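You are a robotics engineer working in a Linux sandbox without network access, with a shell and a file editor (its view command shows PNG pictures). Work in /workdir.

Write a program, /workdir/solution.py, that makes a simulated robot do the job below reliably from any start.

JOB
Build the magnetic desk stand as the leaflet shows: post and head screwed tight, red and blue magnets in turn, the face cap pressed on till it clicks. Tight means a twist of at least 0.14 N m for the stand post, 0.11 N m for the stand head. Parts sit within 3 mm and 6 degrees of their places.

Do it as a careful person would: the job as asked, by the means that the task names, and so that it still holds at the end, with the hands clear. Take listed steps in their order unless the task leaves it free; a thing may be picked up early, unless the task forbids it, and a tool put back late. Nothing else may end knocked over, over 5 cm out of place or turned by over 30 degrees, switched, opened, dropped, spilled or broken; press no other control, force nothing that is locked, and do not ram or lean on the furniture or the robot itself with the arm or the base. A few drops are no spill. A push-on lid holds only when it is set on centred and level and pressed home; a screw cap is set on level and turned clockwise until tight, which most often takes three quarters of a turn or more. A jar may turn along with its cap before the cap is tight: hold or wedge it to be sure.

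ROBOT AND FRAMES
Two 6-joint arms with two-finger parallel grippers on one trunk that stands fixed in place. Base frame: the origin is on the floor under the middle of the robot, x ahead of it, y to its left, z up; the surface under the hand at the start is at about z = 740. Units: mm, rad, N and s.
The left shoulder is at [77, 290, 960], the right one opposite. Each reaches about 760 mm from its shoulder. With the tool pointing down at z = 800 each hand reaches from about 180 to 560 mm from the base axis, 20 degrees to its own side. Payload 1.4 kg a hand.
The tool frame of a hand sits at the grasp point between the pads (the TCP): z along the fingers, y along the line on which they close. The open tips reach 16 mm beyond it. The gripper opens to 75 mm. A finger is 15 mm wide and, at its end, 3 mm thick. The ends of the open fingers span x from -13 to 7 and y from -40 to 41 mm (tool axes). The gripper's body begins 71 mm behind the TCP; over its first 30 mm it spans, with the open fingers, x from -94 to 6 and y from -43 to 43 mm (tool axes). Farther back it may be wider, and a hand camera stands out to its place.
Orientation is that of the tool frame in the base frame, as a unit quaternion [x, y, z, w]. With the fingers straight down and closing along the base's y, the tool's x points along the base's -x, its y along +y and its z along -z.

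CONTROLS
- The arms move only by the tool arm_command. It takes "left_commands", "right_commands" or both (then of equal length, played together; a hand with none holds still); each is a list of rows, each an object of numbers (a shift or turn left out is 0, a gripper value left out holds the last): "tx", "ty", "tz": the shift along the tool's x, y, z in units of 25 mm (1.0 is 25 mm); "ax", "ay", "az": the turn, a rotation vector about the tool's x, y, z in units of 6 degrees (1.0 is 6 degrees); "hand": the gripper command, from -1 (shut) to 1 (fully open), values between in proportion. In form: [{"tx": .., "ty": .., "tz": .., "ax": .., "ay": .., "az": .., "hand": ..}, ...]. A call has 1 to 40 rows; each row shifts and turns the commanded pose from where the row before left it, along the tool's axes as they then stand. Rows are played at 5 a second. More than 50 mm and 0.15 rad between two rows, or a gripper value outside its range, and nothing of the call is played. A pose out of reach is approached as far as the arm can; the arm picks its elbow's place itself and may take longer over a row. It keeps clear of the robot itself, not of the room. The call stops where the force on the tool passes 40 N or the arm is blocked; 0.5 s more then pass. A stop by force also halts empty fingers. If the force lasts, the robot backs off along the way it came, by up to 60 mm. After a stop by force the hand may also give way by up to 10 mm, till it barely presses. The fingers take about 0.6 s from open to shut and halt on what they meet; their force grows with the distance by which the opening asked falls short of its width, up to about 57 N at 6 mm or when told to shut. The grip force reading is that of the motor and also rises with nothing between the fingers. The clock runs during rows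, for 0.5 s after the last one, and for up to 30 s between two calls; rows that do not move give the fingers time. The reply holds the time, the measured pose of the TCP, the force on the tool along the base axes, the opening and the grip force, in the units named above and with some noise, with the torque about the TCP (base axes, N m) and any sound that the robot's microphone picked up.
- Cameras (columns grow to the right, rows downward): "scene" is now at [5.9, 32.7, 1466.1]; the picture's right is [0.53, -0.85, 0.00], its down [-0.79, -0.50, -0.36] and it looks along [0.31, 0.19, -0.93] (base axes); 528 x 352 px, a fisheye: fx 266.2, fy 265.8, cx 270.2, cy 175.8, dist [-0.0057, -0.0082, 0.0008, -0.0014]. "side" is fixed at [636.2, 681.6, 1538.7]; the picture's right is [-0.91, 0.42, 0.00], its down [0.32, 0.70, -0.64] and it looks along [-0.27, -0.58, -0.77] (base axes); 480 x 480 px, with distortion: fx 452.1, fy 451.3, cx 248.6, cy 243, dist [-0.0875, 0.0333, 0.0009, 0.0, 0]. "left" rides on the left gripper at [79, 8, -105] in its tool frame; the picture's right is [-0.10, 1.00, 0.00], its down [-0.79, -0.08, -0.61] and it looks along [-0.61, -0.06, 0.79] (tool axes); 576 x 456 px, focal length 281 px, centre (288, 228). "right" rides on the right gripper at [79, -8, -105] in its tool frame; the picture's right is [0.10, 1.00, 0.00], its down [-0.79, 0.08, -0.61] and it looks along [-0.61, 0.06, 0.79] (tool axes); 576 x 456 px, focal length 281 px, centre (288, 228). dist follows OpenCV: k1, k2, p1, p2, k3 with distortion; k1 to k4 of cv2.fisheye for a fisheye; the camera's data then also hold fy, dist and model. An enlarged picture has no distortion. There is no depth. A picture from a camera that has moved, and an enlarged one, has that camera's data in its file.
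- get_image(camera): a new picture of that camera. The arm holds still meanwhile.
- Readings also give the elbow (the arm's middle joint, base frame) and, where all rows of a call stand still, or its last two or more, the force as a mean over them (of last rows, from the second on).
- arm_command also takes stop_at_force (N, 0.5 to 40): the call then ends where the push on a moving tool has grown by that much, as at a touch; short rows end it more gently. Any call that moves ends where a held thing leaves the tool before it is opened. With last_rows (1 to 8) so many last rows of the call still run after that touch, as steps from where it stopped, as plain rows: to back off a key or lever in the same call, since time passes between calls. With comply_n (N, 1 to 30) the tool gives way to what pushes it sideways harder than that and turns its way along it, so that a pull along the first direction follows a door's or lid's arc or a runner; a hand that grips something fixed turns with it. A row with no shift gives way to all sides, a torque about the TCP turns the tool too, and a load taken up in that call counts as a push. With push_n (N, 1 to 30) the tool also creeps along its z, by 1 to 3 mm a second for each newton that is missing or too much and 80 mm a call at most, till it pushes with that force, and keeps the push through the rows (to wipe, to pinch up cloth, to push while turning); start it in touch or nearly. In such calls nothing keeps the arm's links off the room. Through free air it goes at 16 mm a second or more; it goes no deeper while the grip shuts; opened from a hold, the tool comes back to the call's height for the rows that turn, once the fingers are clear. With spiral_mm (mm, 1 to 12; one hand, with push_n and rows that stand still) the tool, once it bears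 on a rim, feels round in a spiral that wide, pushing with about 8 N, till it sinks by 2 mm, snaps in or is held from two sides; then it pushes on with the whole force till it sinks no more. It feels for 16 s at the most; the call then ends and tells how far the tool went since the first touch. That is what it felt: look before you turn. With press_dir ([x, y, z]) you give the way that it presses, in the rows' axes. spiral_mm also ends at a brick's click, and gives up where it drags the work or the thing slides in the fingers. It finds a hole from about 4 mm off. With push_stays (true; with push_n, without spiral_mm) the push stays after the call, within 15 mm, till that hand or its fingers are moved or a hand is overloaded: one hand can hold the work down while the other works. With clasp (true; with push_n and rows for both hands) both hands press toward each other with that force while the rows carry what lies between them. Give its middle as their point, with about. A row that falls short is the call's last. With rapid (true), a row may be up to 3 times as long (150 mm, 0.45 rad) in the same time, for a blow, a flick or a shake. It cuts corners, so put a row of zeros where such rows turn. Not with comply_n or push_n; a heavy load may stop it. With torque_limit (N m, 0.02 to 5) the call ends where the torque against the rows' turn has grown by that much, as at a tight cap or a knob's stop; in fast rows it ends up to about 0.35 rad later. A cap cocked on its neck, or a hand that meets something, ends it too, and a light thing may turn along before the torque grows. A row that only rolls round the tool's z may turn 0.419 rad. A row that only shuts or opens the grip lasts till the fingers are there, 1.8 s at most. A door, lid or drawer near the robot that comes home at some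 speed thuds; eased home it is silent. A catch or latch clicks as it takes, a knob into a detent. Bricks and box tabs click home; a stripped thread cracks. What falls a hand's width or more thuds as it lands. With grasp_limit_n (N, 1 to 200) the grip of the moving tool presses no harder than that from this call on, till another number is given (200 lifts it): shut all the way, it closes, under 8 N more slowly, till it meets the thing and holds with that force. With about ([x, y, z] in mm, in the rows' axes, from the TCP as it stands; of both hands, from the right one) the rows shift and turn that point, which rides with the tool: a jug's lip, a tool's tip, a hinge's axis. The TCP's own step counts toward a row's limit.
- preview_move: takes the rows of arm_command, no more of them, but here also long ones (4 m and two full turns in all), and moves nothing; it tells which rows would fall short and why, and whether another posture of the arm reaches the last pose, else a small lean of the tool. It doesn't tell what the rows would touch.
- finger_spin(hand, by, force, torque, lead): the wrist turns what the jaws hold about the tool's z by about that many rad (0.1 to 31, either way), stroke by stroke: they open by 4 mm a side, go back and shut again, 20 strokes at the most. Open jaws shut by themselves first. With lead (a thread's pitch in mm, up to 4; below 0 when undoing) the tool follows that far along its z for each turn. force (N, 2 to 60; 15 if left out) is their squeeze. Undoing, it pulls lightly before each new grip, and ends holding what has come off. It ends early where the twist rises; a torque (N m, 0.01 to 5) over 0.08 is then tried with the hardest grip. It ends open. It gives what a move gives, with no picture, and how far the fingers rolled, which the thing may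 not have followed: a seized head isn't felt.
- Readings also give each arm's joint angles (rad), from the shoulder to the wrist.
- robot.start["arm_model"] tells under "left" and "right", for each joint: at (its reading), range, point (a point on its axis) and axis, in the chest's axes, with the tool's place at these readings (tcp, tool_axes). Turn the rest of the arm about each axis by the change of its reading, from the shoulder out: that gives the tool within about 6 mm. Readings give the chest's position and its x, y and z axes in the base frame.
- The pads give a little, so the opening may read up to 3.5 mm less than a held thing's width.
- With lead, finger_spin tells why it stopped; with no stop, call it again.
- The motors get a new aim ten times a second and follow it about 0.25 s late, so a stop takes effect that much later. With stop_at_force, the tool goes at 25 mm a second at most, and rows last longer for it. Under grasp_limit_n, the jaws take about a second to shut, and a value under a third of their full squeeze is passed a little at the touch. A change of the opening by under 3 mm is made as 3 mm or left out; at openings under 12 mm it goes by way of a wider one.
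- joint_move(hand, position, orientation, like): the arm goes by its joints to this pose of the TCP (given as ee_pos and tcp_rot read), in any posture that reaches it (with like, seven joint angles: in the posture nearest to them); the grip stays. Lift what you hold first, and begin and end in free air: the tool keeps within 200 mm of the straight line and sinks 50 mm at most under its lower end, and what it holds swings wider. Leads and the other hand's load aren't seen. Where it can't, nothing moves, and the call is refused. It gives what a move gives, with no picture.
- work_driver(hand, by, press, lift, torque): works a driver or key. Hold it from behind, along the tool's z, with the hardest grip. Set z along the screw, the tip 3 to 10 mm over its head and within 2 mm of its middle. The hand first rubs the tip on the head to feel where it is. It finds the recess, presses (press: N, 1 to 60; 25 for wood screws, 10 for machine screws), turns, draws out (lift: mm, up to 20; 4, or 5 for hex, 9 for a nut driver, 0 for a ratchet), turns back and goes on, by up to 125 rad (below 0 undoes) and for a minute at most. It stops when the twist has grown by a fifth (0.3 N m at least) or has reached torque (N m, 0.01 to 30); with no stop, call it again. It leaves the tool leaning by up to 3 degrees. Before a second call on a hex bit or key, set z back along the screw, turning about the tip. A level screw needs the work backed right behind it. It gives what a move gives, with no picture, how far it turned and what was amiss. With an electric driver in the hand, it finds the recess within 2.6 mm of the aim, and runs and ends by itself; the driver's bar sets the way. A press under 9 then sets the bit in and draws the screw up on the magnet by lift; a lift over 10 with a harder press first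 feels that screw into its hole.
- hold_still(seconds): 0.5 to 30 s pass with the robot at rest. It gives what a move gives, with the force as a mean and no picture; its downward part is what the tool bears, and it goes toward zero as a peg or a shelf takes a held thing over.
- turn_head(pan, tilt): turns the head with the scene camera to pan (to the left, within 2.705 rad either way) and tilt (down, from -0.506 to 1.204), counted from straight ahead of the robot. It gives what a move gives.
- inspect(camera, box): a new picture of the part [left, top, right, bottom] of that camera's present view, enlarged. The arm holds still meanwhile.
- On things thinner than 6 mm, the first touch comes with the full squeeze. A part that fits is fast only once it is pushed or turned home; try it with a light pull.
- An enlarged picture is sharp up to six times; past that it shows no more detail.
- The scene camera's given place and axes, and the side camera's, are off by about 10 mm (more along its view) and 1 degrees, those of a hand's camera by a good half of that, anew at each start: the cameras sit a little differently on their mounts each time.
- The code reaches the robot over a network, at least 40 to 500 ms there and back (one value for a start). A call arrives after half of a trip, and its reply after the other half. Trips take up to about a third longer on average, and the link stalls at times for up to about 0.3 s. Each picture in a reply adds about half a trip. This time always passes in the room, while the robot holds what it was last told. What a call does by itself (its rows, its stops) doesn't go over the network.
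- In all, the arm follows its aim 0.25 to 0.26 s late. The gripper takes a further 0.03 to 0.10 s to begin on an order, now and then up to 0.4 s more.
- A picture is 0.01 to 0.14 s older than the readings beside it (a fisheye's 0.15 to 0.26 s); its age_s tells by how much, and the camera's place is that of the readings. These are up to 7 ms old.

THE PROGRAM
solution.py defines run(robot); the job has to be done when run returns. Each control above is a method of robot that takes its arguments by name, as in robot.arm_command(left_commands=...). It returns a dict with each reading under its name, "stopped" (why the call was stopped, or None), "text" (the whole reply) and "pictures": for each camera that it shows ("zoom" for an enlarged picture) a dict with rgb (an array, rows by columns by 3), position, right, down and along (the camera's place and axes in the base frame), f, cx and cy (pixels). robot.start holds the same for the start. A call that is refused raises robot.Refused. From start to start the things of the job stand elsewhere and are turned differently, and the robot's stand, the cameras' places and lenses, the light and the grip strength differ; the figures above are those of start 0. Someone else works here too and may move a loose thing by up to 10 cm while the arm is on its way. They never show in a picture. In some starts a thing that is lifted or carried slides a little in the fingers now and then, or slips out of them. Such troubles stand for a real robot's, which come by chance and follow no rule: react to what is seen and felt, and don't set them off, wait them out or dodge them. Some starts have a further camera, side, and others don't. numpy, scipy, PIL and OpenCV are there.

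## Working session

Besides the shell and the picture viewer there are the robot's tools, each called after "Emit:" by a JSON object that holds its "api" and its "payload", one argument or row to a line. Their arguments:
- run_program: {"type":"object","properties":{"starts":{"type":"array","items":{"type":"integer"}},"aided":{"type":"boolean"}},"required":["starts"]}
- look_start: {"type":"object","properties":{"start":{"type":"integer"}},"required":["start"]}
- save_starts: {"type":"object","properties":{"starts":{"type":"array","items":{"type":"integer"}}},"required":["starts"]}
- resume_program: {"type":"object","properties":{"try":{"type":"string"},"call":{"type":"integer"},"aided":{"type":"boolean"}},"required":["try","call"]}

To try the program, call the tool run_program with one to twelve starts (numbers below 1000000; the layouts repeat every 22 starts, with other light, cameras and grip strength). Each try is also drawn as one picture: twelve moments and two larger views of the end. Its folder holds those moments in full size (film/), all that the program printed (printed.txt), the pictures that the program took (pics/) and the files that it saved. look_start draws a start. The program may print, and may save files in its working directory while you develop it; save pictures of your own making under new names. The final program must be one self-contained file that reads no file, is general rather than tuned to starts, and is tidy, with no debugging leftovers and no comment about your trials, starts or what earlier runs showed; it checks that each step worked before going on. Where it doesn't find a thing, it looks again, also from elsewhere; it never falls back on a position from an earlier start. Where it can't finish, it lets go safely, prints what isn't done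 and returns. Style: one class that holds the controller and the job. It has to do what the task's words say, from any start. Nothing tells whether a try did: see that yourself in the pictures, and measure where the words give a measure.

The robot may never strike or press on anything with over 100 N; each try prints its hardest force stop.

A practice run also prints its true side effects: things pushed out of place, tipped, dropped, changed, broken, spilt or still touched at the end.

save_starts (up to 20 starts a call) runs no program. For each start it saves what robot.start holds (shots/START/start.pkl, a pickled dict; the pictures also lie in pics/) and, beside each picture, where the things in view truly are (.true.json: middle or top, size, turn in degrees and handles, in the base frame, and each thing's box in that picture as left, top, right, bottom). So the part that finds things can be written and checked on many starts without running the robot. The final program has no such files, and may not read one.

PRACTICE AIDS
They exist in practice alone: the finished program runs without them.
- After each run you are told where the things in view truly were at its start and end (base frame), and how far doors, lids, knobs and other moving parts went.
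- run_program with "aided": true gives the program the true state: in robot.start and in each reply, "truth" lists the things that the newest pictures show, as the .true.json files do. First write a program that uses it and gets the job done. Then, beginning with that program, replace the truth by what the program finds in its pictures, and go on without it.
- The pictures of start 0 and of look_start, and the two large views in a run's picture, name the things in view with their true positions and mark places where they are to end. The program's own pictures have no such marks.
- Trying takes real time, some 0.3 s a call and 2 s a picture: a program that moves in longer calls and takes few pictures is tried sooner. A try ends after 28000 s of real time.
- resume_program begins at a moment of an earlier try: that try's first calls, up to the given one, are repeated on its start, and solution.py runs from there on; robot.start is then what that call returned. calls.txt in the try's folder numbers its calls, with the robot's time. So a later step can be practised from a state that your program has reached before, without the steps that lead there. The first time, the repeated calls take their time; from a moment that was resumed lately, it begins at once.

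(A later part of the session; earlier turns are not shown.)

```bash
cd /workdir && cat src/30_ctrl.py
```

```text
class DeskStandJob:
    def __init__(self, robot):
        self.robot = robot
        self.now = robot.start
        self.aim = {hand: self.angles(hand) for hand in SIDE}
        self.lag = {hand: DEAD_BAND.copy() for hand in SIDE}
        self.doubt = {hand: AIM_DOUBT.copy() for hand in SIDE}
        self.kick = {hand: np.array([KICK, KICK]) for hand in SIDE}
        self.errors = {hand: np.zeros(len(ARM_SPREAD)) for hand in SIDE}
        self.sightings = {hand: [] for hand in SIDE}
        self.lens = {hand: inverse(self.read_pose(hand)) @ self.given_pose(robot.start["pictures"][hand])
                     for hand in SIDE}
        self.optics = {name: (p["f"], np.array(p["rgb"].shape[1::-1], float)) for name, p in robot.start["pictures"].items()}
        self.out = set(SIDE)        # the hands that are not parked
        self.held = None            # the part in a hand; its "grasp" is its pose in the tool frame
        self.parts = []             # each with its "kind", its "pose" and whether it is "built" in
        self.foot = None
        self.pallet = None
        self.leaflet = None
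        self.bench = []             # the solids of the table, the pallet and the leaflet
        self.clicked = False

    # ------------------------------------------------------------ readings

    def read_pose(self, hand):
        return frame(self.now[hand + "_ee_pos"], Rotation.from_quat(self.now[hand + "_tcp_rot"]).as_matrix())

    @staticmethod
    def given_pose(picture):
        u, _, v = np.linalg.svd(np.array([picture["right"], picture["down"], picture["along"]], float).T)
        return frame(picture["position"], u @ v)

    def angles(self, hand):
        """The joint angles, made finer with the tool's pose, since all readings are rounded."""
        q, s = self.now[hand + "_joint angles"], SIDE[hand]
        a = np.array([-s * q[0], q[1], q[3], q[4], s * (q[5] - math.pi / 2), -s * q[6]])
        T, read = forward(hand, a), self.read_pose(hand)
        weight = np.r_[[1 / 0.08] * 3, [1 / 0.001] * 3]
        J = jacobian(hand, a) * weight[:, None]
        miss = np.r_[read[:3, 3] - T[:3, 3], rot_log(read[:3, :3] @ T[:3, :3].T)] * weight
        return a + np.linalg.solve(J.T @ J + np.eye(6) / 0.0006 ** 2, J.T @ miss)

    def tool(self, hand, a=None):
        return true_pose(hand, self.angles(hand) if a is None else a, self.errors[hand])

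    def opening(self, hand):
        return self.now[hand + "_gripper_width"]

    # ------------------------------------------------------------ joint angles for a pose

    def solve(self, hand, T):
        """The angles to be read when the tool truly stands at T. They may lie beyond the joints' ranges."""
        x = self.errors[hand]
        bare = T @ inverse(nudged(np.eye(4), x[14:20]))
        a = backward(hand, turned(shifted(bare, -x[:3]), rot_exp((-x[3], -x[4], 0)), arm_base(hand)))
        return a - x[5:11] - sag(a - x[5:11], x)

    @staticmethod
    def within_reach(hand, a, margin, width=75):
        """Whether the arm can take these angles, and rise a little from there with its elbow still."""
        return (np.all(a > JOINT_LOW + margin) and np.all(a < JOINT_HIGH - margin) and
                all(body_room(hand, a + rise * np.array([0, -1, 0, 0.6, 0, 0]), width) > 0 for rise in (0, 0.2)))

    def above(self, hand, T, point, height):
        """Angles that hold a point of the tool above where T has it, with the elbow already as at T."""
        a = np.clip(self.solve(hand, T), JOINT_LOW, JOINT_HIGH)
        return self.solve_with(hand, shifted(T, height * UP), point, ELBOW_STILL, a)

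    def solve_with(self, hand, T, point, free, a=None, slide=False):
        """Angles near a that put a point of the tool where T has it, and the rest near T, by the free joints.

        With slide, the shoulder is to do the last part of the way later."""
        a = self.angles(hand) if a is None else a.copy()
        start = a.copy()
        moving = free | (SHOULDER & slide)
        weight = np.r_[10, 10, 10, 150, 150, 150]
        for _ in range(4):
            now = self.tool(hand, a)
            here = apply(now, point)
            miss = np.r_[apply(T, point) - here, rot_log(T[:3, :3] @ now[:3, :3].T)]
            J = jacobian(hand, a + self.errors[hand][5:11], here)[:, moving]
            a[moving] += np.linalg.lstsq(J * weight[:, None], miss * weight, rcond=None)[0]
        return np.clip(np.where(free, a, start), JOINT_LOW, JOINT_HIGH)

    # ------------------------------------------------------------ moving

    def play(self, hand, aims, width=None, rest=0, **options):
        """Lead the motors through a list of joint aims, one row each unless a step is too long."""
        rows, last = [], self.aim[hand]
        for aim in aims:
            for n in itertools.count(1):
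                poses = [forward(hand, last + (aim - last) * k / n) for k in range(n + 1)]
                steps = np.array([offset(A, B) for A, B in zip(poses, poses[1:])])
                if np.linalg.norm(steps[:, :3], axis=1).max() < 45 and np.linalg.norm(steps[:, 3:], axis=1).max() < 0.14:
                    break
            rows += [dict(zip(("tx", "ty", "tz", "ax", "ay", "az"), map(float, np.r_[s[:3] / 25, s[3:] / (6 * DEG)])))
                     for s in steps]
            last = aim
        rows += [{"tx": 0.0} for _ in range(rest)]
        if width is not None:
            rows[0]["hand"] = float(np.clip(width / 37.55 - 1, -1, 1))
        self.aim[hand] = last
        for first in range(0, len(rows), 40):
            self.now = self.robot.arm_command(**{hand + "_commands": rows[first:first + 40]}, **options)
            self.clicked |= any(sound in self.now["text"].partition("heard:")[2] for sound in ("snap", "click"))
            if self.now["stopped"] or "out of reach" in self.now["text"]:
                self.aim[hand] = self.angles(hand)
                self.doubt[hand] = 4 * AIM_DOUBT
                raise Trouble("the arm did not get there: " + (self.now["stopped"] or "out of reach"))

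    def steer(self, hand, goal, free=ALL_JOINTS, pace=30.0, width=None, touching=False):
        """Take the free joints to goal. Friction keeps each behind its aim, so aim ahead by that lag."""
        start = self.angles(hand)
        step = np.where(free & (np.abs(goal - start) > 0.2 * DEAD_BAND), goal - start, 0)
        rows = math.ceil(max(np.abs(step * (450, 450, 400, 300, 250, 250)).max() / pace, 1))
        path, still = np.linspace(start, start + step, rows + 1), self.slack(hand)
        self.play(hand, [np.where(step == 0, still, self.lead(hand, a, np.sign(step))) for a in path], width, rest=3)
        moved = self.angles(hand) - start
        if not touching and np.abs(moved).max() > 2 * DEG:
            self.note_lag(hand, np.sign(step) * (moved * np.sign(step) > 2 * DEG))

    def lead(self, hand, a, way):
        """The aim at which the joints, moving that way, come to angles a."""
        return a + way * self.lag[hand] * burden(a) - DROOP

    def note_lag(self, hand, way):
        """The motors' aim cannot be read. Correct it and the joints' lags by where a free move has ended."""
        a, moved, doubt = self.angles(hand), way != 0, self.doubt[hand] + AIM_DOUBT / 500
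        rates = np.linalg.inv(jacobian(hand, self.aim[hand], np.array([400.0, 0, 850])))
        H = np.c_[rates, -np.diag(way * burden(a))][moved]
        expected = H @ doubt @ H.T + np.diag(SCATTER[moved] ** 2)
        limit = 2 * np.sqrt(np.diag(expected))
        gain = doubt @ H.T @ np.linalg.inv(expected)
        change = gain @ np.clip((self.lead(hand, a, way) - self.aim[hand])[moved], -limit, limit)
        self.aim[hand] = self.aim[hand] + rates @ change[:6]
        self.lag[hand] += change[6:]
        self.doubt[hand] = doubt - gain @ H @ doubt

    def slack(self, hand):
        """The aims at which the joints stay where they are and push nothing."""
        return np.r_[self.aim[hand][0], (self.angles(hand) - DROOP)[1:]]

    def trim(self, hand, T, point, within=0.3, rise=None):
        """Line a point of the tool up with T by short pulses, which move a sticking joint less than a steady pull.

        The height is set to within rise mm; without rise the point is put on the shoulder's arc through its goal."""
        free = WRIST_JOINTS | (SHOULDER & (rise is not None))
        enough = np.array([1, (rise or 1) / 450, 1, within / 240, within / 170, 0.6 * DEG])
        for _ in range(12):
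            start = self.angles(hand)
            step = self.solve_with(hand, T, point, free) - start
            if abs(step[1]) < enough[1]:
                step = self.solve_with(hand, shifted(T, self.height_over(hand, T, point) * UP * free[1]), point,
                                       WRIST_JOINTS, slide=True) - start
            way = np.sign(step) * (np.abs(step) > enough)
            if not way.any():
                return True
            want = np.minimum(np.abs(step), np.where(SHOULDER, 0.5, 1) * DEG)
            rest, side = self.slack(hand), ((way > 0).astype(int), np.arange(6))
            self.play(hand, [rest + way * burden(start) * (self.kick[hand][side] + want / KICK_GAIN), rest], rest=2)
            moved = self.angles(hand) - start
            short = np.abs(way) * want - way * moved
            self.kick[hand][side] = np.clip(self.kick[hand][side] + 0.45 * short / KICK_GAIN, 0.4 * KICK, 2 * KICK)
            crept = LIFTING_JOINTS & (way == 0) & (np.abs(moved) > 0.2 * DEG)
            if crept.any():         # a joint that was to stay has moved, so its aim is not where it was thought
                self.doubt[hand] += AIM_DOUBT / 20
                self.note_lag(hand, np.sign(moved) * crept)
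        return False

    def height_over(self, hand, T, point):
        return (apply(self.tool(hand), point) - apply(T, point))[2]

    def glide(self, hand, T, point, pace=8.0, touching=False):
        """A short move up or down with the elbow kept still."""
        self.steer(hand, self.solve_with(hand, T, point, ELBOW_STILL), ELBOW_STILL, pace, touching=touching)

    def sink(self, hand, depth):
        """Lower the tool by the shoulder alone, so that the other joints stay as they were trimmed."""
        a = self.angles(hand)
        self.steer(hand, a - SHOULDER * depth / jacobian(hand, a)[2, 1], SHOULDER, 3, touching=True)

    def pressing(self, hand, a, point, push):
        """The extra aim with which the joints press a point down with push newtons."""
        return -push * jacobian(hand, a, point)[2] / 1000 / STIFFNESS

    def wiggle(self, hand, point, depth):
        """Lean lightly on a held part and lead it round in a widening circle, till it has sunk by depth."""
        start = self.tool(hand)
        a = self.solve_with(hand, shifted(start, -4 * UP), point, ELBOW_STILL)
        middle = self.lead(hand, a, SHOULDER) + self.pressing(hand, a, apply(start, point), 3)
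        circle = np.array([(0, 0, 0, math.cos(t), math.sin(t), 0) for t in np.arange(9) * math.pi / 4])
        for size in np.arange(1.1, 3.0, 0.45) * DEG:
            self.play(hand, [middle, *(middle + size * circle), middle], rest=1)
            if self.height_over(hand, start, point) < -depth:
                return

    def set_jaws(self, hand, width, squeeze=200):
        self.play(hand, [self.slack(hand)], width, rest=6 if width == 0 else 3, grasp_limit_n=squeeze)

    # ------------------------------------------------------------ room to move

    def obstacles(self, but=()):
        solids = list(self.bench)
        for part in self.parts:
            if part is not self.held and not any(part is p for p in but):
                solids += placed(SHAPES[part["kind"]]["solids"], part["pose"])
        return solids

    def travel(self, hand, goal, width=None):
        """Go to far joint angles, over whatever is in the way and no higher."""
        for other in self.out - {hand}:
            self.park(other)
        self.out.add(hand)
        load = moved_balls(self.held["grasp"], part_balls(self.held["kind"])) if self.held else np.zeros((0, 4))
        solids, start, widest = self.obstacles(), self.angles(hand), max(width or 0, self.opening(hand))

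        def room(a):
            balls = moved_balls(self.tool(hand, a), np.r_[arm_balls(hand, a, widest), load])
            return min(clearance(balls, solids), body_room(hand, a, widest) + 10)

        def raised(a, z):
            for _ in range(60):
                lack = z - self.tool(hand, a)[2, 3]
                if lack < 2:
                    break
                joint = 1 if body_room(hand, a, widest) > 30 and a[1] > -0.4 or a[2] < 1.2 else 2
                a = np.clip(a + min(lack / 400, 0.04) * (np.eye(6)[3] - np.eye(6)[joint]), JOINT_LOW, JOINT_HIGH - 0.06)
            return a

        def shortfall(a, b, least):
            return least - min(room(c) for c in np.linspace(a, b, int(np.abs(b - a).max() / 0.04) + 2))

        ways, level = [], max(self.tool(hand, a)[2, 3] for a in (start, goal))
        for z in level + np.arange(0, 300, 15):
            up, over = raised(start, z), raised(goal, z)
            ways.append((max(shortfall(up, over, 15), shortfall(start, up, min(room(start) - 4, 8)),
                             shortfall(over, goal, min(room(goal) - 4, 8))), up, over))
            if ways[-1][0] < 0:
                break
        _, up, over = min(ways, key=lambda way: way[0])
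        pace = 25 if self.held else 40
        for a, b in ((start, up), (up, over), (over, goal)):
            if np.abs(b - a).max() > 0.3 * DEG:
                self.steer(hand, b, pace=pace, width=width if b is not up else None)

    def park(self, hand):
        others, self.out = self.out - {hand}, {hand}
        self.travel(hand, backward(hand, frame((208, 476 * SIDE[hand], 980), tool_axes(SIDE[hand] * 50 * DEG, 0))))
        self.out = others

    # ------------------------------------------------------------ cameras

    def zoom(self, camera, box):
        return self.robot.inspect(camera=camera, box=[int(round(b)) for b in box])["pictures"]["zoom"]

    def look(self, hand, points, margin):
        """An enlarged view of some points, with margin mm around them, through the hand's camera."""
        f, size = self.optics[hand]
        camera = {"pose": self.tool(hand) @ self.lens[hand], "f": f, "centre": size / 2}
        px = project(camera, points)
        pad = margin * f / np.linalg.norm(np.mean(points, 0) - camera["pose"][:3, 3])
        low, high = np.clip(px.min(0) - pad, 0, size), np.clip(px.max(0) + pad, 0, size)
        half = size / 2 * np.clip(((high - low) / size).max(), 1 / 6, 1)
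        middle = np.clip((low + high) / 2, half, size - half)
        view = make_view(self.zoom(hand, np.r_[middle - half, middle + half]), self.tool(hand) @ self.lens[hand])
        view["hand"], view["angles"] = hand, self.angles(hand)
        return view

    def screened(self, view, *but):
        """The view, knowing what hides what: the fingers and all parts but those named."""
        view["screens"] = []
        if "hand" in view:
            tool = self.tool(view["hand"])
            view["screens"] += placed(finger_solids(self.opening(view["hand"])), tool)
        for part in self.parts:
            if not any(part is p for p in but):
                pose = tool @ part["grasp"] if part is self.held else part["pose"]
                view["screens"] += placed(SHAPES[part["kind"]]["solids"], pose)
        return view

    # ------------------------------------------------------------ calibration

    def learn(self, view, seen, info, known, doubt):
        """Correct the arm's errors with a part that was seen at one pose and is known to be at another."""
        hand = view["hand"]
        weight = loosened(info, np.linalg.inv(spread(*doubt)))
        in_tool = inverse(self.tool(hand, view["angles"])) @ seen
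        self.sightings[hand].append((view["angles"], in_tool, known, np.linalg.cholesky(weight).T))

        def misses(y):
            out = [W @ offset(known, true_pose(hand, a, y * ARM_SPREAD) @ rel) for a, rel, known, W in self.sightings[hand]]
            return np.concatenate([m / (1 + m @ m / 20) ** 0.25 for m in out] + [y])

        self.errors[hand] = ARM_SPREAD * least_squares(misses, self.errors[hand] / ARM_SPREAD, method="lm", ftol=1e-3).x
        view["pose"] = self.tool(hand) @ self.lens[hand]
        return self.tool(hand) @ in_tool

    def stance(self, hand, point, distance, swing, pitch):
        """Angles at which the hand's camera looks at a point from that far, or None."""
        yaw = heading(point - arm_base(hand)) + swing
        for more in np.arange(0, 30, 5) * DEG:
            camera = frame(R=tool_axes(yaw, pitch + more)) @ self.lens[hand]
            T = frame(point - camera[:3, 3] - distance * camera[:3, 2], tool_axes(yaw, pitch + more))
            for _ in range(12):
                balls = moved_balls(T, arm_balls(hand, self.solve(hand, T), 60))
                if clearance(balls, self.obstacles()) > (25 if self.sightings[hand] else 50):
                    break
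                T = shifted(T, 10 * UP)
            if self.within_reach(hand, self.solve(hand, T), 0.15):
                return self.solve(hand, T)
        return None

    def free_spots(self, hand, radius):
        """Places on the mat with the room around each, those handy for the hand first."""
        spots = apply(self.pallet, lattice((PALLET[0] - radius - 8, PALLET[1] - radius - 8, 0), 20))
        apart = [np.linalg.norm((spots[:, None] - part_points(p["kind"], p["pose"]))[..., :2], axis=2).min(1)
                 for p in self.parts if p is not self.held]
        apart.append(np.hypot(*(spots - self.foot["pose"][:3, 3])[:, :2].T) - 50)
        apart += [np.hypot(*(spots - apply(self.pallet, peg))[:, :2].T) - 5 for peg in PEGS]
        room = np.min(apart, 0) - radius
        reach = np.hypot(*(spots - arm_base(hand))[:, :2].T)
        order = np.argsort(np.abs(reach - 400) / 10 - np.minimum(room, 45))
        return [spots[i] for i in order if room[i] > 15]

    def find_fingers(self, hand):
        """Find where the camera sits on its gripper, from the fingertips seen against the mat."""
        for spot in self.free_spots(hand, 40)[::5][:5]:
            a = self.stance(hand, spot, 230, 0, 0)
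            if a is None:
                continue
            self.travel(hand, a, width=56)
            self.set_jaws(hand, 56)
            tool, shape = self.tool(hand), finger_shape(self.opening(hand))
            view = self.look(hand, apply(tool, np.vstack(shape["lines"])), 12)
            T, _, share = find_shape(view, shape, [tool], 16, spread(6, 6, 6, 0.6, 0.6, 0.6), deep=12)
            if share > 0.8:
                self.lens[hand] = inverse(T) @ view["pose"]
                return
        raise Trouble("the %s camera does not show its fingertips" % hand)

    def calibrate(self, hand):
        """Learn how the arm's true pose differs from its readings, by looking at the foot from several sides."""
        if self.sightings[hand]:
            return
        self.find_fingers(hand)
        self.sight_stand(hand)

    def sight_stand(self, hand):
        foot, known = self.foot, self.foot["pose"]
        points = part_points("foot", known)
        for distance, swing, pitch, doubt in ((270, 0, 5, 60), (220, 0, 15, 15), (210, 35, 25, 15), (210, -35, 25, 15),
                                              (330, 15, -5, 10), (180, 0, 32, 8), (190, -10, 0, 8), (200, -75, 10, 10), (200, 75, 10, 10)):
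            a = self.stance(hand, known[:3, 3] + 15 * UP, distance, swing * DEG, pitch * DEG)
            if a is None:
                continue
            self.travel(hand, a, width=75)
            doubt = doubt if self.sightings[hand] else 60
            view = self.screened(self.look(hand, points, doubt), foot)
            seen, info, share = find_shape(view, SHAPES["foot"], [known], doubt, spread(doubt, doubt, doubt, 5, 5, 5),
                                           deep=doubt / 3)
            if share > 0.4:
                self.learn(view, seen, info, known, SIGHTING)
        if len(self.sightings[hand]) < 4:
            self.sightings[hand] = []
            raise Trouble("the %s camera does not show the foot" % hand)
```

```bash
cd /workdir && cat src/25_find.py src/40_survey.py
```

```text
# ---------------------------------------------------------------- finding things in a wide view

def resting(kind, R):
    """The pose of a part turned by R that lies on the plane z = 0 with its middle over the origin."""
    points = part_balls(kind)[:, :3]
    x, y, _ = R @ (0, 0, points[:, 2].max() / 2)
    return frame((-x, -y, -(points @ R.T)[:, 2].min()), R)


@functools.lru_cache(maxsize=None)
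def rests(kind):
    """The poses in which a part may lie: the upright ones, and those on its side or askew."""
    def around(count, degrees, tilt=0.0, spin=0):
        return [resting(kind, rot_z(k * degrees / count * DEG) @ rot_y(tilt * DEG) @ rot_z(spin * DEG))
                for k in range(count)]

    upright = around(*{"foot": (12, 180), "ballast": (18, 180), "head": (4, 60)}.get(kind, (1, 0)))
    if kind == "head":
        return upright, around(12, 360, 36.5) + around(12, 360, 36.5, 30) + around(6, 360, 16) + around(6, 360, 16, 30)
    askew = {"foot": (0, 0), "ballast": (18, 180, 90), "post": (48, 360, 90), "cover": (8, 360, 14), "cap": (8, 360, 16)}
    return upright, around(*askew.get(kind, (9, 180, 90)))


def middle_of(kind, T):
    return apply(T, (0, 0, part_balls(kind)[:, 2].max() / 2))


def colour_mask(view, colour):
    low, high, least = COLOURS[colour]
    a, b = view["lab"][..., 1], view["lab"][..., 2]
    hue = np.degrees(np.arctan2(b, a))
    return (((hue - low) % 360 < high - low) & (np.hypot(a, b) > least)).astype(np.uint8)


def silhouette(view, points):
    mask = np.zeros(view["lab"].shape[:2], np.uint8)
    return cv2.fillConvexPoly(mask, cv2.convexHull(project(view, points).clip(-1e4, 1e4).astype(np.int32)), 1)


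def blurred(mask, sigma):
    return cv2.GaussianBlur(mask.astype(np.float32), (0, 0), sigma)


def patches(mask, pixel):
    """Where a colour covers more than a few small parts could."""
    return grown((blurred(mask, 22 / pixel) > 0.22).astype(np.uint8), 14 / pixel)


def colour_spots(mask, radius):
    """The middles of round patches of about that radius (px), the fullest first."""
    fill = blurred(mask, 0.6 * radius)
    spots = []
    while fill.max() > 0.35 and len(spots) < 12:
        spots.append(cv2.minMaxLoc(fill)[3])
        cv2.circle(fill, spots[-1], int(1.75 * radius), 0, -1)
    return spots


def mat_outline(view):
    """The green mat's pose, roughly, from its patch of colour."""
    _, labels, stats, _ = cv2.connectedComponentsWithStats(colour_mask(view, "mat"))
    if len(stats) < 2:
        raise Trouble("the pallet is not seen")
    mask = labels == 1 + np.argmax(stats[1:, cv2.CC_STAT_AREA])
    rim = cv2.convexHull(np.argwhere(mask)[:, ::-1])[:, 0]
    middle, size, degrees = cv2.minAreaRect(on_level(view, rim, MAT)[:, :2].astype(np.float32))
    if np.abs(np.sort(size) / 2 / PALLET - 1).max() > 0.2:
        raise Trouble("the pallet is not seen")
    return frame((*middle, MAT), rot_z(wrap((degrees + 90 * (size[0] > size[1])) * DEG, math.pi))), mask


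def unbent(picture, pose):
    """A fisheye picture as a plain view."""
    height, width = picture["rgb"].shape[:2]
    lens = np.array([[picture["f"], 0, picture["cx"]], [0, picture.get("fy", picture["f"]), picture["cy"]], [0, 0, 1]])
    plain = np.array([[picture["f"], 0, width], [0, picture["f"], height], [0, 0, 1]])
    grid = cv2.fisheye.initUndistortRectifyMap(lens, np.array(picture["dist"], float), np.eye(3), plain,
                                               (2 * width, 2 * height), cv2.CV_32FC1)
    rgb = cv2.remap(picture["rgb"], *grid, cv2.INTER_LINEAR)
    return make_view({"rgb": rgb, "f": picture["f"], "cx": width, "cy": height}, pose), np.dstack(grid)


def stitched(pictures, pose, points):
    """Enlarged pictures from one standpoint, joined into one view that shows the points."""
    f = 1.15 * np.linalg.norm(points.mean(0) - pose[:3, 3])
    px = project({"pose": pose, "f": f, "centre": np.zeros(2)}, points)
    centre, size = -px.min(0), tuple(np.ptp(px, axis=0).astype(int))
    total, weight = 0, 1e-6
    for picture in pictures:
        scale = f / picture["f"]
        shift = centre - 0.5 - scale * (np.array([picture["cx"], picture["cy"]]) - 0.5)
        warp = np.c_[scale * np.eye(2), shift]
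        inside = np.pad(np.ones(np.subtract(picture["rgb"].shape[:2], 4), np.uint8), 2)
        share = cv2.warpAffine(cv2.distanceTransform(inside, cv2.DIST_C, 3), warp, size)[..., None] ** 2
        total = total + share * cv2.warpAffine(picture["rgb"], warp, size, flags=cv2.INTER_CUBIC)
        weight = weight + share
    return make_view({"rgb": (total / weight).round().astype(np.uint8), "f": f, "cx": centre[0], "cy": centre[1]}, pose)

    # ------------------------------------------------------------ taking stock

    def level_under(self, points):
        """The height of what lies under each point: the table, the mat or the stand."""
        points = np.asarray(points, float)
        on_pallet = np.all(np.abs(apply(inverse(self.pallet), points)[..., :2]) < PALLET, axis=-1)
        level = np.where(on_pallet, MAT, TABLE)
        for part in self.parts:
            if part["built"] and part["kind"] in DECKS:
                radius, height = DECKS[part["kind"]]
                over = np.linalg.norm((points - part["pose"][:3, 3])[..., :2], axis=-1) < radius
                level = np.where(over & (points[..., 2] > part["pose"][2, 3]), part["pose"][2, 3] + height, level)
        return level

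    def overview(self):
        """A sharp view of the pallet and the table around it through the head's camera."""
        for hand in sorted(self.out):
            self.park(hand)
        self.robot.turn_head(pan=0.0, tilt=1.0)
        self.now = self.robot.hold_still(seconds=0.5)
        whole = self.robot.get_image(camera="scene")["pictures"]["scene"]
        rough, source = unbent(whole, self.given_pose(whole))
        pallet, _ = mat_outline(rough)
        pictures = []
        for y in (-310, 0, 310):
            px = project(rough, apply(pallet, corners((-215, y - 175, -12), (280, y + 175, -12))))
            px = cv2.remap(source, px[None].astype(np.float32), None, cv2.INTER_LINEAR, borderMode=cv2.BORDER_REPLICATE)[0]
            pictures.append(self.zoom("scene", np.r_[px.min(0).clip(0), np.minimum(px.max(0), self.optics["scene"][1])]))
        view = stitched(pictures, self.given_pose(pictures[0]), apply(pallet, corners((-215, -480, -12), (280, 480, -12))))

        pallet, mask = mat_outline(view)
        patch = {**view, "lab": 50 * blurred(np.dstack([mask] * 3), 1.0)}
        seen, _, share = fit_shape(patch, MAT_SHAPE, pallet, (pallet, spread(30, 30, 30, 3, 3, 3)), (20, 12, 8, 5, 3, 2))
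        if share < 0.5:
            raise Trouble("the pallet is not seen")
        if self.pallet is None:
            self.pallet = frame((*pallet[:2, 3], MAT), rot_z(heading(seen[:3, 0])))
        view["pose"] = self.pallet @ inverse(seen) @ view["pose"]
        return view

    def find_bench(self, view):
        poses = [self.pallet @ frame((215, 30, -12), rot_z(a * DEG)) for a in np.arange(-16, 17, 1.0)]
        fits = [fit_shape(view, LEAFLET, shifted(T, shift), (shifted(T, shift), spread(9, 9, 1, 0.5, 3, 2)))
                for T, shift in scan_shape(view, LEAFLET, poses, lattice((60, 170, 0), 4), 3, 5)]
        leaflet, _, share = max(fits, key=lambda fit: fit[2])
        boxes = (((-210, -900, -300), (700, 900, -12)), ((-PALLET[0], -PALLET[1], -12), (*PALLET, 0)))
        self.bench = [hull(apply(self.pallet, corners(*box))) for box in boxes]
        self.bench += [prism(4, MAT, MAT + 11, *apply(self.pallet, peg)[:2]) for peg in PEGS]
        self.leaflet = apply(leaflet if share > 0.4 else poses[16], LEAFLET_BULK)
        self.bench.append(hull(self.leaflet))

    def by_colour(self, view, kind, pixel, ignored):
        """Fits of a coloured part at each patch of its colour."""
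        fits = []
        for px in colour_spots(colour_mask(view, kind) & (1 - ignored), part_balls(kind)[:, 0].max() / pixel)[:6]:
            ray = view["pose"][:3, 3] + np.outer(np.arange(0, 1400, 1.0), sight(view, px))
            point = ray[np.argmax(ray[:, 2] < self.level_under(ray) + 6)] - 6 * UP
            poses = [shifted(T, point) for T in sum(rests(kind), [])]
            fits.append(find_shape(view, SHAPES[kind], poses, 3, spread(4, 4, 1, 2, 2, 20), slack=1))
        return fits

    def by_edges(self, view, kind, poses, pixel, ignored):
        """Fits of a part where the edges of some of its poses match best, anywhere on or around the pallet."""
        shape, maps = SHAPES[kind], edge_maps(view, 2) * (1 - ignored)
        places = apply(self.pallet, lattice(REGION, 3 * pixel) + (35, 0, 40))
        places[:, 2] = self.level_under(places)
        px = project(view, places + 10 * UP).astype(int)
        shown = (px >= 0).all(1) & (px < ignored.shape[::-1]).all(1)
        side = int(70 / pixel)
        busy = np.sort([cv2.blur(m, (side, side)) for m in maps[::2]], 0)[3]
        places = places[shown][busy[px[shown, 1], px[shown, 0]] > 0.035]
        cells, guesses = np.round(places[:, :2] / 110) @ (1, 100), []
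        for cell in np.unique(cells):
            middle = places[cells == cell].mean(0)
            guesses += best_shifts(view, maps, shape, [shifted(T, middle) for T in poses],
                                   places[cells == cell] - middle, 20 / pixel, 2)
        poses = [shifted(T, shift) for _, T, shift in sorted(guesses, key=lambda g: -g[0])[:12 * STOCK[kind]]]
        return [fit_shape(view, shape, T, (T, spread(6, 6, 4, 6, 6, 15)), (7, 5, 4, 3, 2, 2)) for T in poses]

    def spot(self, view, kind, count, pixel, ignored):
        """Up to count poses at which a wide view shows a part of this kind, outside the ignored pixels."""
        def best(fits, least):
            found = []
            for T, _, share in sorted(fits, key=lambda fit: -fit[2]):
                apart = [np.linalg.norm(middle_of(kind, T) - middle_of(kind, P)) for P in found]
                apart += [np.linalg.norm(middle_of(kind, T) - middle_of(kind, p["pose"])) / 2 for p in self.built(kind)]
                px = np.clip(project(view, middle_of(kind, T)).astype(int)[::-1], 0, np.subtract(ignored.shape, 1))
                near = np.all(np.abs(apply(inverse(self.pallet), T[:3, 3]) - (35, 0, 0))[:2] < np.add(REGION[:2], 10))
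                if share > least and min(apart, default=99) > 9 and near and not ignored[tuple(px)]:
                    found.append(T)
            return found[:count]

        if kind in COLOURS:
            return best(self.by_colour(view, kind, pixel, ignored), 0.3)
        upright, askew = rests(kind)
        fits = self.by_edges(view, kind, upright, pixel, ignored)
        if len(best(fits, CLEAR_SHARE[kind])) < count:
            fits += self.by_edges(view, kind, askew, pixel, ignored)
        return best(fits, 0.75 * CLEAR_SHARE[kind])

    def take_stock(self, view):
        """Note where the loose parts lie that a wide view shows. Those it does not show keep their last places."""
        pixel = np.linalg.norm(on_level(view, np.array(view["lab"].shape[1::-1]) / 2, MAT) - view["pose"][:3, 3]) / view["f"]
        gaudy = np.max([colour_mask(view, colour) for colour in ("red", "blue", "ring")], 0)
        blank = (view["lab"][..., 0] < 0.5).astype(np.uint8)
        ignored = silhouette(view, self.leaflet) | patches(gaudy, pixel) | grown(blank, 4)
        for part in self.parts:
            if part["built"] and part["kind"] in COLOURS:
                ignored |= grown(silhouette(view, part_points(part["kind"], part["pose"])), 4 / pixel)
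        self.screened(view, *self.loose())
        for kind, count in STOCK.items():
            count -= len(self.built(kind))
            poses = self.spot(view, kind, count, pixel, ignored) if count else []
            unseen = [p["pose"] for p in self.loose(kind)
                      if all(np.linalg.norm(middle_of(kind, p["pose"]) - middle_of(kind, T)) > 25 for T in poses)]
            self.parts = [p for p in self.parts if p["built"] or p["kind"] != kind]
            self.parts += [{"kind": kind, "pose": T, "built": False}
                           for T in ([self.settled(view, kind, T) for T in poses] + unseen)[:count]]
            for T in poses if kind in ("foot", "cover", "head", "cap") else ():
                ignored |= silhouette(view, part_points(kind, T))

    def loose(self, kind=None):
        return [p for p in self.parts if not p["built"] and kind in (None, p["kind"])]

    def built(self, kind=None):
        return [p for p in self.parts if p["built"] and kind in (None, p["kind"])]

    def settled(self, view, kind, T):
        """A pose that was seen, made level if it nearly is, and moved along the line of sight till the part rests."""
        ray = middle_of(kind, T) - view["pose"][:3, 3]
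        for axis in range(3 if kind == "ballast" else 1):
            if abs(T[2, 2 - axis]) > math.cos(7 * DEG):
                T = turned(T, rot_between(T[:3, 2 - axis] * np.sign(T[2, 2 - axis]), UP), middle_of(kind, T))
        if kind != "ballast" and abs(T[2, 2]) < math.sin(12 * DEG):
            T = turned(T, rot_between(T[:3, 2], T[:3, 2] * (1, 1, 0)), middle_of(kind, T))
        points = part_points(kind, T)
        inward = 5 * unit((middle_of(kind, T) - points) * (1, 1, 0))
        gap = (points[:, 2] - self.level_under(points + inward + 4 * UP)).min()
        return shifted(T, -ray * gap / ray[2]) if abs(gap) < 14 else T

    def survey(self):
        """Find the stand and the loose parts with the head's camera."""
        view = self.overview()
        if self.foot:
            self.see_stand(view, self.foot, 110)
        else:
            self.find_bench(view)
        self.take_stock(view)
        if not self.foot:
            if not self.loose("foot"):
                raise Trouble("the foot is not seen")
            self.foot = self.loose("foot")[0]
            self.foot["built"] = True

    def search(self, kind):
        """Look for a part that the head's camera does not show, through the hands' cameras."""
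        behind = self.foot["pose"][:3, 3] + (70, 0, 0)
        looks = [(behind, hand, swing * SIDE[hand]) for swing in (-20, -50) for hand in SIDE]
        for x, y in ((130, -220), (130, 220), (-80, 0), (-80, -250), (-80, 250), (130, -400), (130, 400)):
            looks.append((apply(self.pallet, (x, y, 0)), "left" if y > 0 else "right", 0))
        for place, hand, swing in sorted(looks, key=lambda look: look[1] not in self.out):
            a = self.stance(hand, place, 320, swing * DEG, 0)
            if a is not None:
                self.travel(hand, a, width=75)
                self.take_stock(self.look(hand, place[None], 140))
                if self.loose(kind):
                    return
        raise Trouble("no %s is found" % kind)
```

```bash
cd /workdir && cat src/50_pick.py
```

```text
    # ------------------------------------------------------------ choosing a grip

    def awkwardness(self, hand, T, width, solids):
        """How tight the room is around the tool at T and above it, and how strained the arm."""
        a = self.solve(hand, T)
        if not self.within_reach(hand, a, 0.12, width):
            return math.inf
        balls = moved_balls(T, arm_balls(hand, a, width))
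        room = gaps(np.vstack([balls + (0, 0, lift, 0) for lift in (0, 12, 30, 60, 110)]), solids)
        if room.min() < -0.5:
            return math.inf
        strain = np.maximum(np.r_[1.0 - a[2], a[2] - 2.45, np.abs(a[3:]) - (1.25, 0.9, 1.5)], 0)
        return float(np.sum(np.maximum(7 - room, 0) ** 2) / 4 + 100 * strain @ strain + 2 * (a[4] ** 2 + a[5] ** 2))

    def best_turn(self, hand, kind, pose, pitch, width, solids, lean=0.0):
        """The least awkward of the grips around a part at pose: its cost and its yaw.

        With lean, the part is tipped by that much about the line on which the fingers close."""
        yaws = np.arange(0, 360, 180 if kind == "ballast" else 10) * DEG
        grips = [tipped(kind, pose, yaw, lean) @ grip_pose(kind, yaw, pitch) for yaw in yaws]
        return min((self.awkwardness(hand, T, width, solids), yaw) for T, yaw in zip(grips, yaws))

    def plan(self, part, seat, leans=(0,), hands=SIDE):
        """The best way to take a part and set it at seat."""
        kind, grip = part["kind"], GRIPS[part["kind"]]
        there = self.obstacles([part])
        best = Way(math.inf, part)
        for degrees, hand, pose in itertools.product(sorted(range(-60, 66, 5), key=lambda d: abs(d - 10)), hands,
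                                                     namings(kind, part["pose"])):
            pitch, cost = degrees * DEG, ((degrees - 10) / 9) ** 2 + (hand not in self.out)
            if cost < best.cost:
                here = there + placed(SHAPES[kind]["solids"], pose)
                more, yaw = self.best_turn(hand, kind, pose, pitch, grip.width + 2 * grip.play, here)
                cost += more
            for lean in np.sign(pitch) * np.radians(leans) if cost < best.cost else ():
                more, final = self.best_turn(hand, kind, seat, pitch, grip.width + 4, there, lean)
                if cost + more + 40 * lean ** 2 < best.cost:
                    best = Way(cost + more + 40 * lean ** 2, part, pose, hand, pitch, yaw, final, lean)
        return best

    # ------------------------------------------------------------ picking up and setting down

    def see_part(self, hand, part, doubt, others=()):
        """Measure a loose part's pose through the hand's camera; it may also lie in one of the other poses."""
        kind, shape, old = part["kind"], SHAPES[part["kind"]], part["pose"]
        view = self.screened(self.look(hand, part_points(kind, old), doubt + 4), part)
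        fits = [find_shape(view, shape, poses, doubt, spread(doubt, doubt, 4, 5, 5, 10)) for poses in ([old], others) if poses]
        seen, info, share = max(fits, key=lambda fit: fit[2] + 0.05 * (fit is fits[0]))
        if share < 0.4:
            self.parts = [p for p in self.parts if p is not part]
            raise Trouble("the %s is not where it was" % kind)
        rest = self.settled(view, kind, seen)
        if abs(rest[2, 2]) > 0.9999 and 0 < abs(rest[2, 3] - seen[2, 3]) < 7:
            seen = self.learn(view, seen, info, rest, (50, 50, 0.5, 0.6, 0.6, 90))
            rest = self.settled(view, kind, seen)
            rest = fit_shape(self.screened(view, part), shape, seen, (rest, spread(9, 9, 0.6, 0.3, 0.3, 9)), (4, 3, 2))[0]
        elif abs(rest[2, 3] - seen[2, 3]) < 7:
            rest = shifted(rest, (seen[:3, 3] - rest[:3, 3]) / 2)
        else:
            rest = seen
        part["pose"] = like(kind, rest, old)

    def approach(self, way):
        """Hover over a part and look at it; tells whether it lies so that the planned grip still fits."""
        part, hand = way.part, way.hand
        kind, grip = part["kind"], GRIPS[part["kind"]]
        part["pose"] = way.pose
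        held = grip_pose(kind, way.yaw, way.pitch)
        self.travel(hand, self.above(hand, way.pose @ held, TIPS, self.rise_over(way)), max(grip.width + 2 * grip.play, 40))
        under = middle_of(kind, way.pose) * (1, 1, 0) + UP * part_points(kind, way.pose)[:, 2].min()
        self.see_part(hand, part, 14, [shifted(T, under) for T in sum(rests(kind), [])] if kind in COLOURS else ())
        return (np.linalg.norm(offset(way.pose, part["pose"])[3:]) < 12 * DEG and
                self.awkwardness(hand, part["pose"] @ held, grip.width + 2 * grip.play, self.obstacles()) < math.inf)

    @staticmethod
    def rise_over(way):
        """How far over its grip the tool has to be for the fingertips to be well clear of the part."""
        kind, pose = way.part["kind"], way.part["pose"]
        return part_points(kind, pose)[:, 2].max() - apply(pose @ grip_pose(kind, way.yaw, way.pitch), TIPS)[2] + 20

    def pick(self, way):
        part, hand = way.part, way.hand
        kind, grip = part["kind"], GRIPS[part["kind"]]

        def goal(lift=0.0):
            return shifted(part["pose"] @ grip_pose(kind, way.yaw, way.pitch), lift * UP)

        over = self.rise_over(way) - 10
        self.steer(hand, self.above(hand, goal(), TIPS, over), pace=10, width=grip.width + 2 * grip.play)
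        self.trim(hand, goal(over), TIPS, 1.2, 4.0)
        self.glide(hand, goal(2), TIPS)
        self.see_part(hand, part, 4)
        self.trim(hand, goal(), TIPS, 0.7, 1.0)
        self.set_jaws(hand, 0, grip.squeeze)
        if not -4.5 < self.opening(hand) - grip.width < 1.5:
            raise Trouble("the fingers did not close on the %s" % kind)
        grasp = inverse(self.tool(hand)) @ part["pose"]
        middle = apply(grasp, (0, 0, grip.height + 4))
        across = grasp[:3, 1] * np.sign(grasp[1, 1]) if kind == "ballast" else np.cross(grasp[:3, 2], np.cross((0, 1, 0), grasp[:3, 2]))
        part["grasp"] = shifted(turned(grasp, rot_between(across, (0, 1, 0)), middle), (0, -middle[1], 0))
        self.held = part
        on_stand = np.linalg.norm((part["pose"] - self.foot["pose"])[:2, 3]) < 30
        self.glide(hand, shifted(self.tool(hand), (60 if on_stand else 25) * UP), TIPS)

    def let_go(self, hand, play, rise):
        part = self.held
        part["pose"] = self.tool(hand) @ part["grasp"]
        self.play(hand, [self.slack(hand)], rest=1)
        self.set_jaws(hand, GRIPS[part["kind"]].width + 2 * play)
        self.held = None
        self.glide(hand, shifted(self.tool(hand), rise * UP), TIPS)

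    def set_down(self, hand, pose):
        """Stand the held part on the mat at pose and let it go."""
        part = self.held
        T = pose @ inverse(part["grasp"])
        self.travel(hand, self.above(hand, T, TIPS, 22))
        self.glide(hand, shifted(T, -5 * UP), TIPS, 4, touching=True)
        self.let_go(hand, 6, part_balls(part["kind"])[:, 2].max() + 15)
        part["pose"] = frame((*part["pose"][:2, 3], MAT), rot_z(heading(part["pose"][:3, 0])))

    def relay(self, part, seat):
        """Stand a part up where a hand can take it on to its seat."""
        kind = part["kind"]
        radius = part_balls(kind)[:, :2].max() + 8
        for hand in sorted(SIDE, key=lambda h: np.linalg.norm(seat[:3, 3] - arm_base(h))):
            for spot in self.free_spots(hand, radius)[::9][:8]:
                way = self.plan(part, frame(spot), LEANS.get(kind, (0,)))
                if way.cost < math.inf and self.plan({**part, "pose": frame(spot)}, seat).cost < AWKWARD:
                    if self.approach(way):
                        self.pick(way)
                        self.set_down(way.hand, tipped(kind, frame(spot), way.final, way.lean) @ frame(R=rot_z(way.final - way.yaw)))
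                    return True
        return False

    def fetch(self, step):
        """Take up a part for a step. Returns the hand, the part's guide, and its seat on that guide."""
        for _ in range(5):
            if not self.loose(step.kind):
                self.search(step.kind)
            guide, seat = self.seat_for(step)
            way = Way(math.inf, None)
            for part in sorted(self.loose(step.kind), key=lambda p: np.linalg.norm(p["pose"][:3, 3] - guide["pose"][:3, 3])):
                if way.cost > 6:
                    way = min(self.plan(part, guide["pose"] @ seat), way, key=lambda w: w.cost)
            if way.cost > AWKWARD and self.relay(way.part, guide["pose"] @ seat):
                continue
            if way.cost == math.inf:
                break
            if self.approach(way):
                self.pick(way)
                return way.hand, guide, seat @ frame(R=rot_z(way.final - way.yaw))
        raise Trouble("the %s cannot be taken" % step.kind)

    # ------------------------------------------------------------ putting in

    def see_stand(self, view, guide, doubt, but=None):
        """Measure a built-in part's pose. The stand is loose on the mat, so all of it is taken to have moved along."""
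        old, shown = guide["pose"], [p for p in self.built() if p is not but]
        stand = joined([(SHAPES[p["kind"]], inverse(old) @ p["pose"]) for p in shown])
        firm = spread(doubt / 2, doubt / 2, 0.8, 0.3, 0.3, 3)
        pose, _, share = find_shape(self.screened(view, *shown), stand, [old], doubt, firm)
        if share < (0.7 if guide["kind"] == "head" else 0.45):
            turns = [pose @ frame(R=rot_z(a * DEG)) for a in range(-25, 31, 5)]
            other, _, more = find_shape(view, stand, turns, doubt + 8, firm)
            pose, share = (other, more) if more > share + 0.08 else (pose, share)
        if share < 0.35:
            raise Trouble("the stand is not seen")
        move = frame((*pose[:2, 3], 0), rot_z(offset(old, pose)[5])) @ frame((*-old[:2, 3], 0))
        for part in self.built():
            part["pose"] = move @ part["pose"]
        return fit_shape(self.screened(view, guide), SHAPES[guide["kind"]], pose,
                         (pose, spread(0.5, 0.5, 0.5, 0.2, 0.2, 1)), (3, 2))[0]

    def watch(self, hand, guide, seat, doubt):
        """Look at the held part and at the part it goes onto. Returns the seat, given on that part, as it is seen."""
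        part = self.held
        shape, held = SHAPES[part["kind"]], self.tool(hand) @ part["grasp"]
        points = np.r_[part_points(part["kind"], held), part_points(guide["kind"], guide["pose"])]
        view = self.screened(self.look(hand, points[np.abs(points[:, 2] - held[2, 3]) < 70], 4), part)
        turn = np.kron(np.eye(2), part["grasp"][:3, :3])
        seen, _, share = find_shape(view, shape, [held], doubt, turn.T @ spread(1.0, 0.3, 0.7, 0.7, 2, 0.7) @ turn)
        slid, _, more = find_shape(view, shape, [held], 8, turn.T @ spread(4, 0.3, 4, 1, 8, 1) @ turn, deep=6)
        if max(share, more) < 0.35:
            raise Trouble("the %s is not seen in the hand" % part["kind"])
        part["grasp"] = inverse(self.tool(hand)) @ (slid if more > share + 0.08 else seen)
        return self.see_stand(view, guide, doubt + 5) @ seat

    def insert(self, hand, step, guide, seat):
        """Lower the held part into or onto its guide, till it is in by more than a chamfer."""
        part = self.held
        at = guide["pose"] @ seat

        def goal(height, aside=0.0):
            away = unit((at[:3, 3] - (self.tool(hand) @ self.lens[hand])[:3, 3]) * (1, 1, 0))
            return shifted(at @ frame((0, 0, height)) @ inverse(part["grasp"]), aside * away)

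        def tip():
            return part["grasp"][:3, 3]

        self.travel(hand, self.above(hand, goal(step.entry), tip(), step.clear + 14 - step.entry))
        at = self.watch(hand, guide, seat, 6)
        stood = guide["pose"][:3, 3]
        for aside in (0, 1.2, -1.2):      # the camera judges distance least well
            self.glide(hand, goal(step.hover), tip())
            self.trim(hand, goal(step.entry), tip(), 0.6)
            at = self.watch(hand, guide, seat, 2)
            self.trim(hand, goal(step.entry - 0.5, aside), tip(), 0.25)
            self.sink(hand, self.height_over(hand, goal(step.entry - 9), tip()))
            while True:
                at = self.watch(hand, guide, seat, 2)
                height = self.height_over(hand, goal(0), tip())
                if height < step.inside:
                    return at
                self.wiggle(hand, tip(), min(height - step.inside + 1.5, 5))
                if self.height_over(hand, goal(0), tip()) > max(height - 1.5, step.inside):
                    break
            self.glide(hand, shifted(self.tool(hand), (22 + max(step.entry - height, 0)) * UP), TIPS)
            if np.linalg.norm(guide["pose"][:3, 3] - stood) > 12:
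                break
        raise Trouble("the %s does not go in" % part["kind"])

    def seat_for(self, step):
        count = len(self.built(step.kind))
        x, y = 0, 0
        if step.kind == "ballast":
            x = (23, -23)[count]
        elif step.kind in ("red", "blue"):
            x, y = POCKETS[2 * count + (step.kind == "blue")]
        return self.built(step.guide)[0], frame((x, y, step.height))

    def sits(self, hand, part, guide, seat, within=2.0):
        """Tell whether a part that was let go has come to lie in its seat."""
        kind, shape = part["kind"], SHAPES[part["kind"]]
        part["pose"] = guide["pose"] @ seat
        points = np.r_[part_points(kind, part["pose"]), part_points(guide["kind"], guide["pose"])]
        view = self.look(hand, points[np.abs(points[:, 2] - part["pose"][2, 3]) < 70], 6)
        at = self.see_stand(view, guide, 7, part) @ seat
        poses = [at @ frame((0, 0, rise)) for rise in (0, 3, 6, 9)]
        fits = [fit_shape(self.screened(view, part), shape, T, (T, spread(1, 1, 1.5, 2, 2, 5)), (7, 5, 3, 2)) for T in poses]
        seen, _, share = max(fits, key=lambda fit: fit[2] + 0.04 * (fit is fits[0]))
        part["pose"] = guide["pose"] @ seat @ inverse(at) @ seen
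        miss, ray = seen[:3, 3] - at[:3, 3], unit(at[:3, 3] - view["pose"][:3, 3])
        return share > 0.4 and np.linalg.norm(miss - 0.7 * ray * (miss @ ray)) < within and tilt_of(inverse(at) @ seen) < 5 * DEG

    def confirm(self, hand, part, guide, seat, within=2.0):
        """Make sure that a part is in its seat; if it does not seem so, look again from other sides."""
        for swing in (None, 35, -35):
            a = swing and self.stance(hand, (guide["pose"] @ seat)[:3, 3], 170, swing * DEG, 15 * DEG)
            if a is not None:
                self.travel(hand, a, 60)
            if self.sits(hand, part, guide, seat, within):
                return
        raise Trouble("the %s does not sit right" % part["kind"])

    def place(self, step):
        hand, guide, seat = self.fetch(step)
        part, self.clicked = self.held, False
        at = self.insert(hand, step, guide, seat)
        self.glide(hand, at @ frame((0, 0, -3)) @ inverse(part["grasp"]), part["grasp"][:3, 3], 4, touching=True)
        self.let_go(hand, 4, 25)
        self.confirm(hand, part, guide, seat, 2 if step.kind in COLOURS else 2.6)
        part["built"] = True
```

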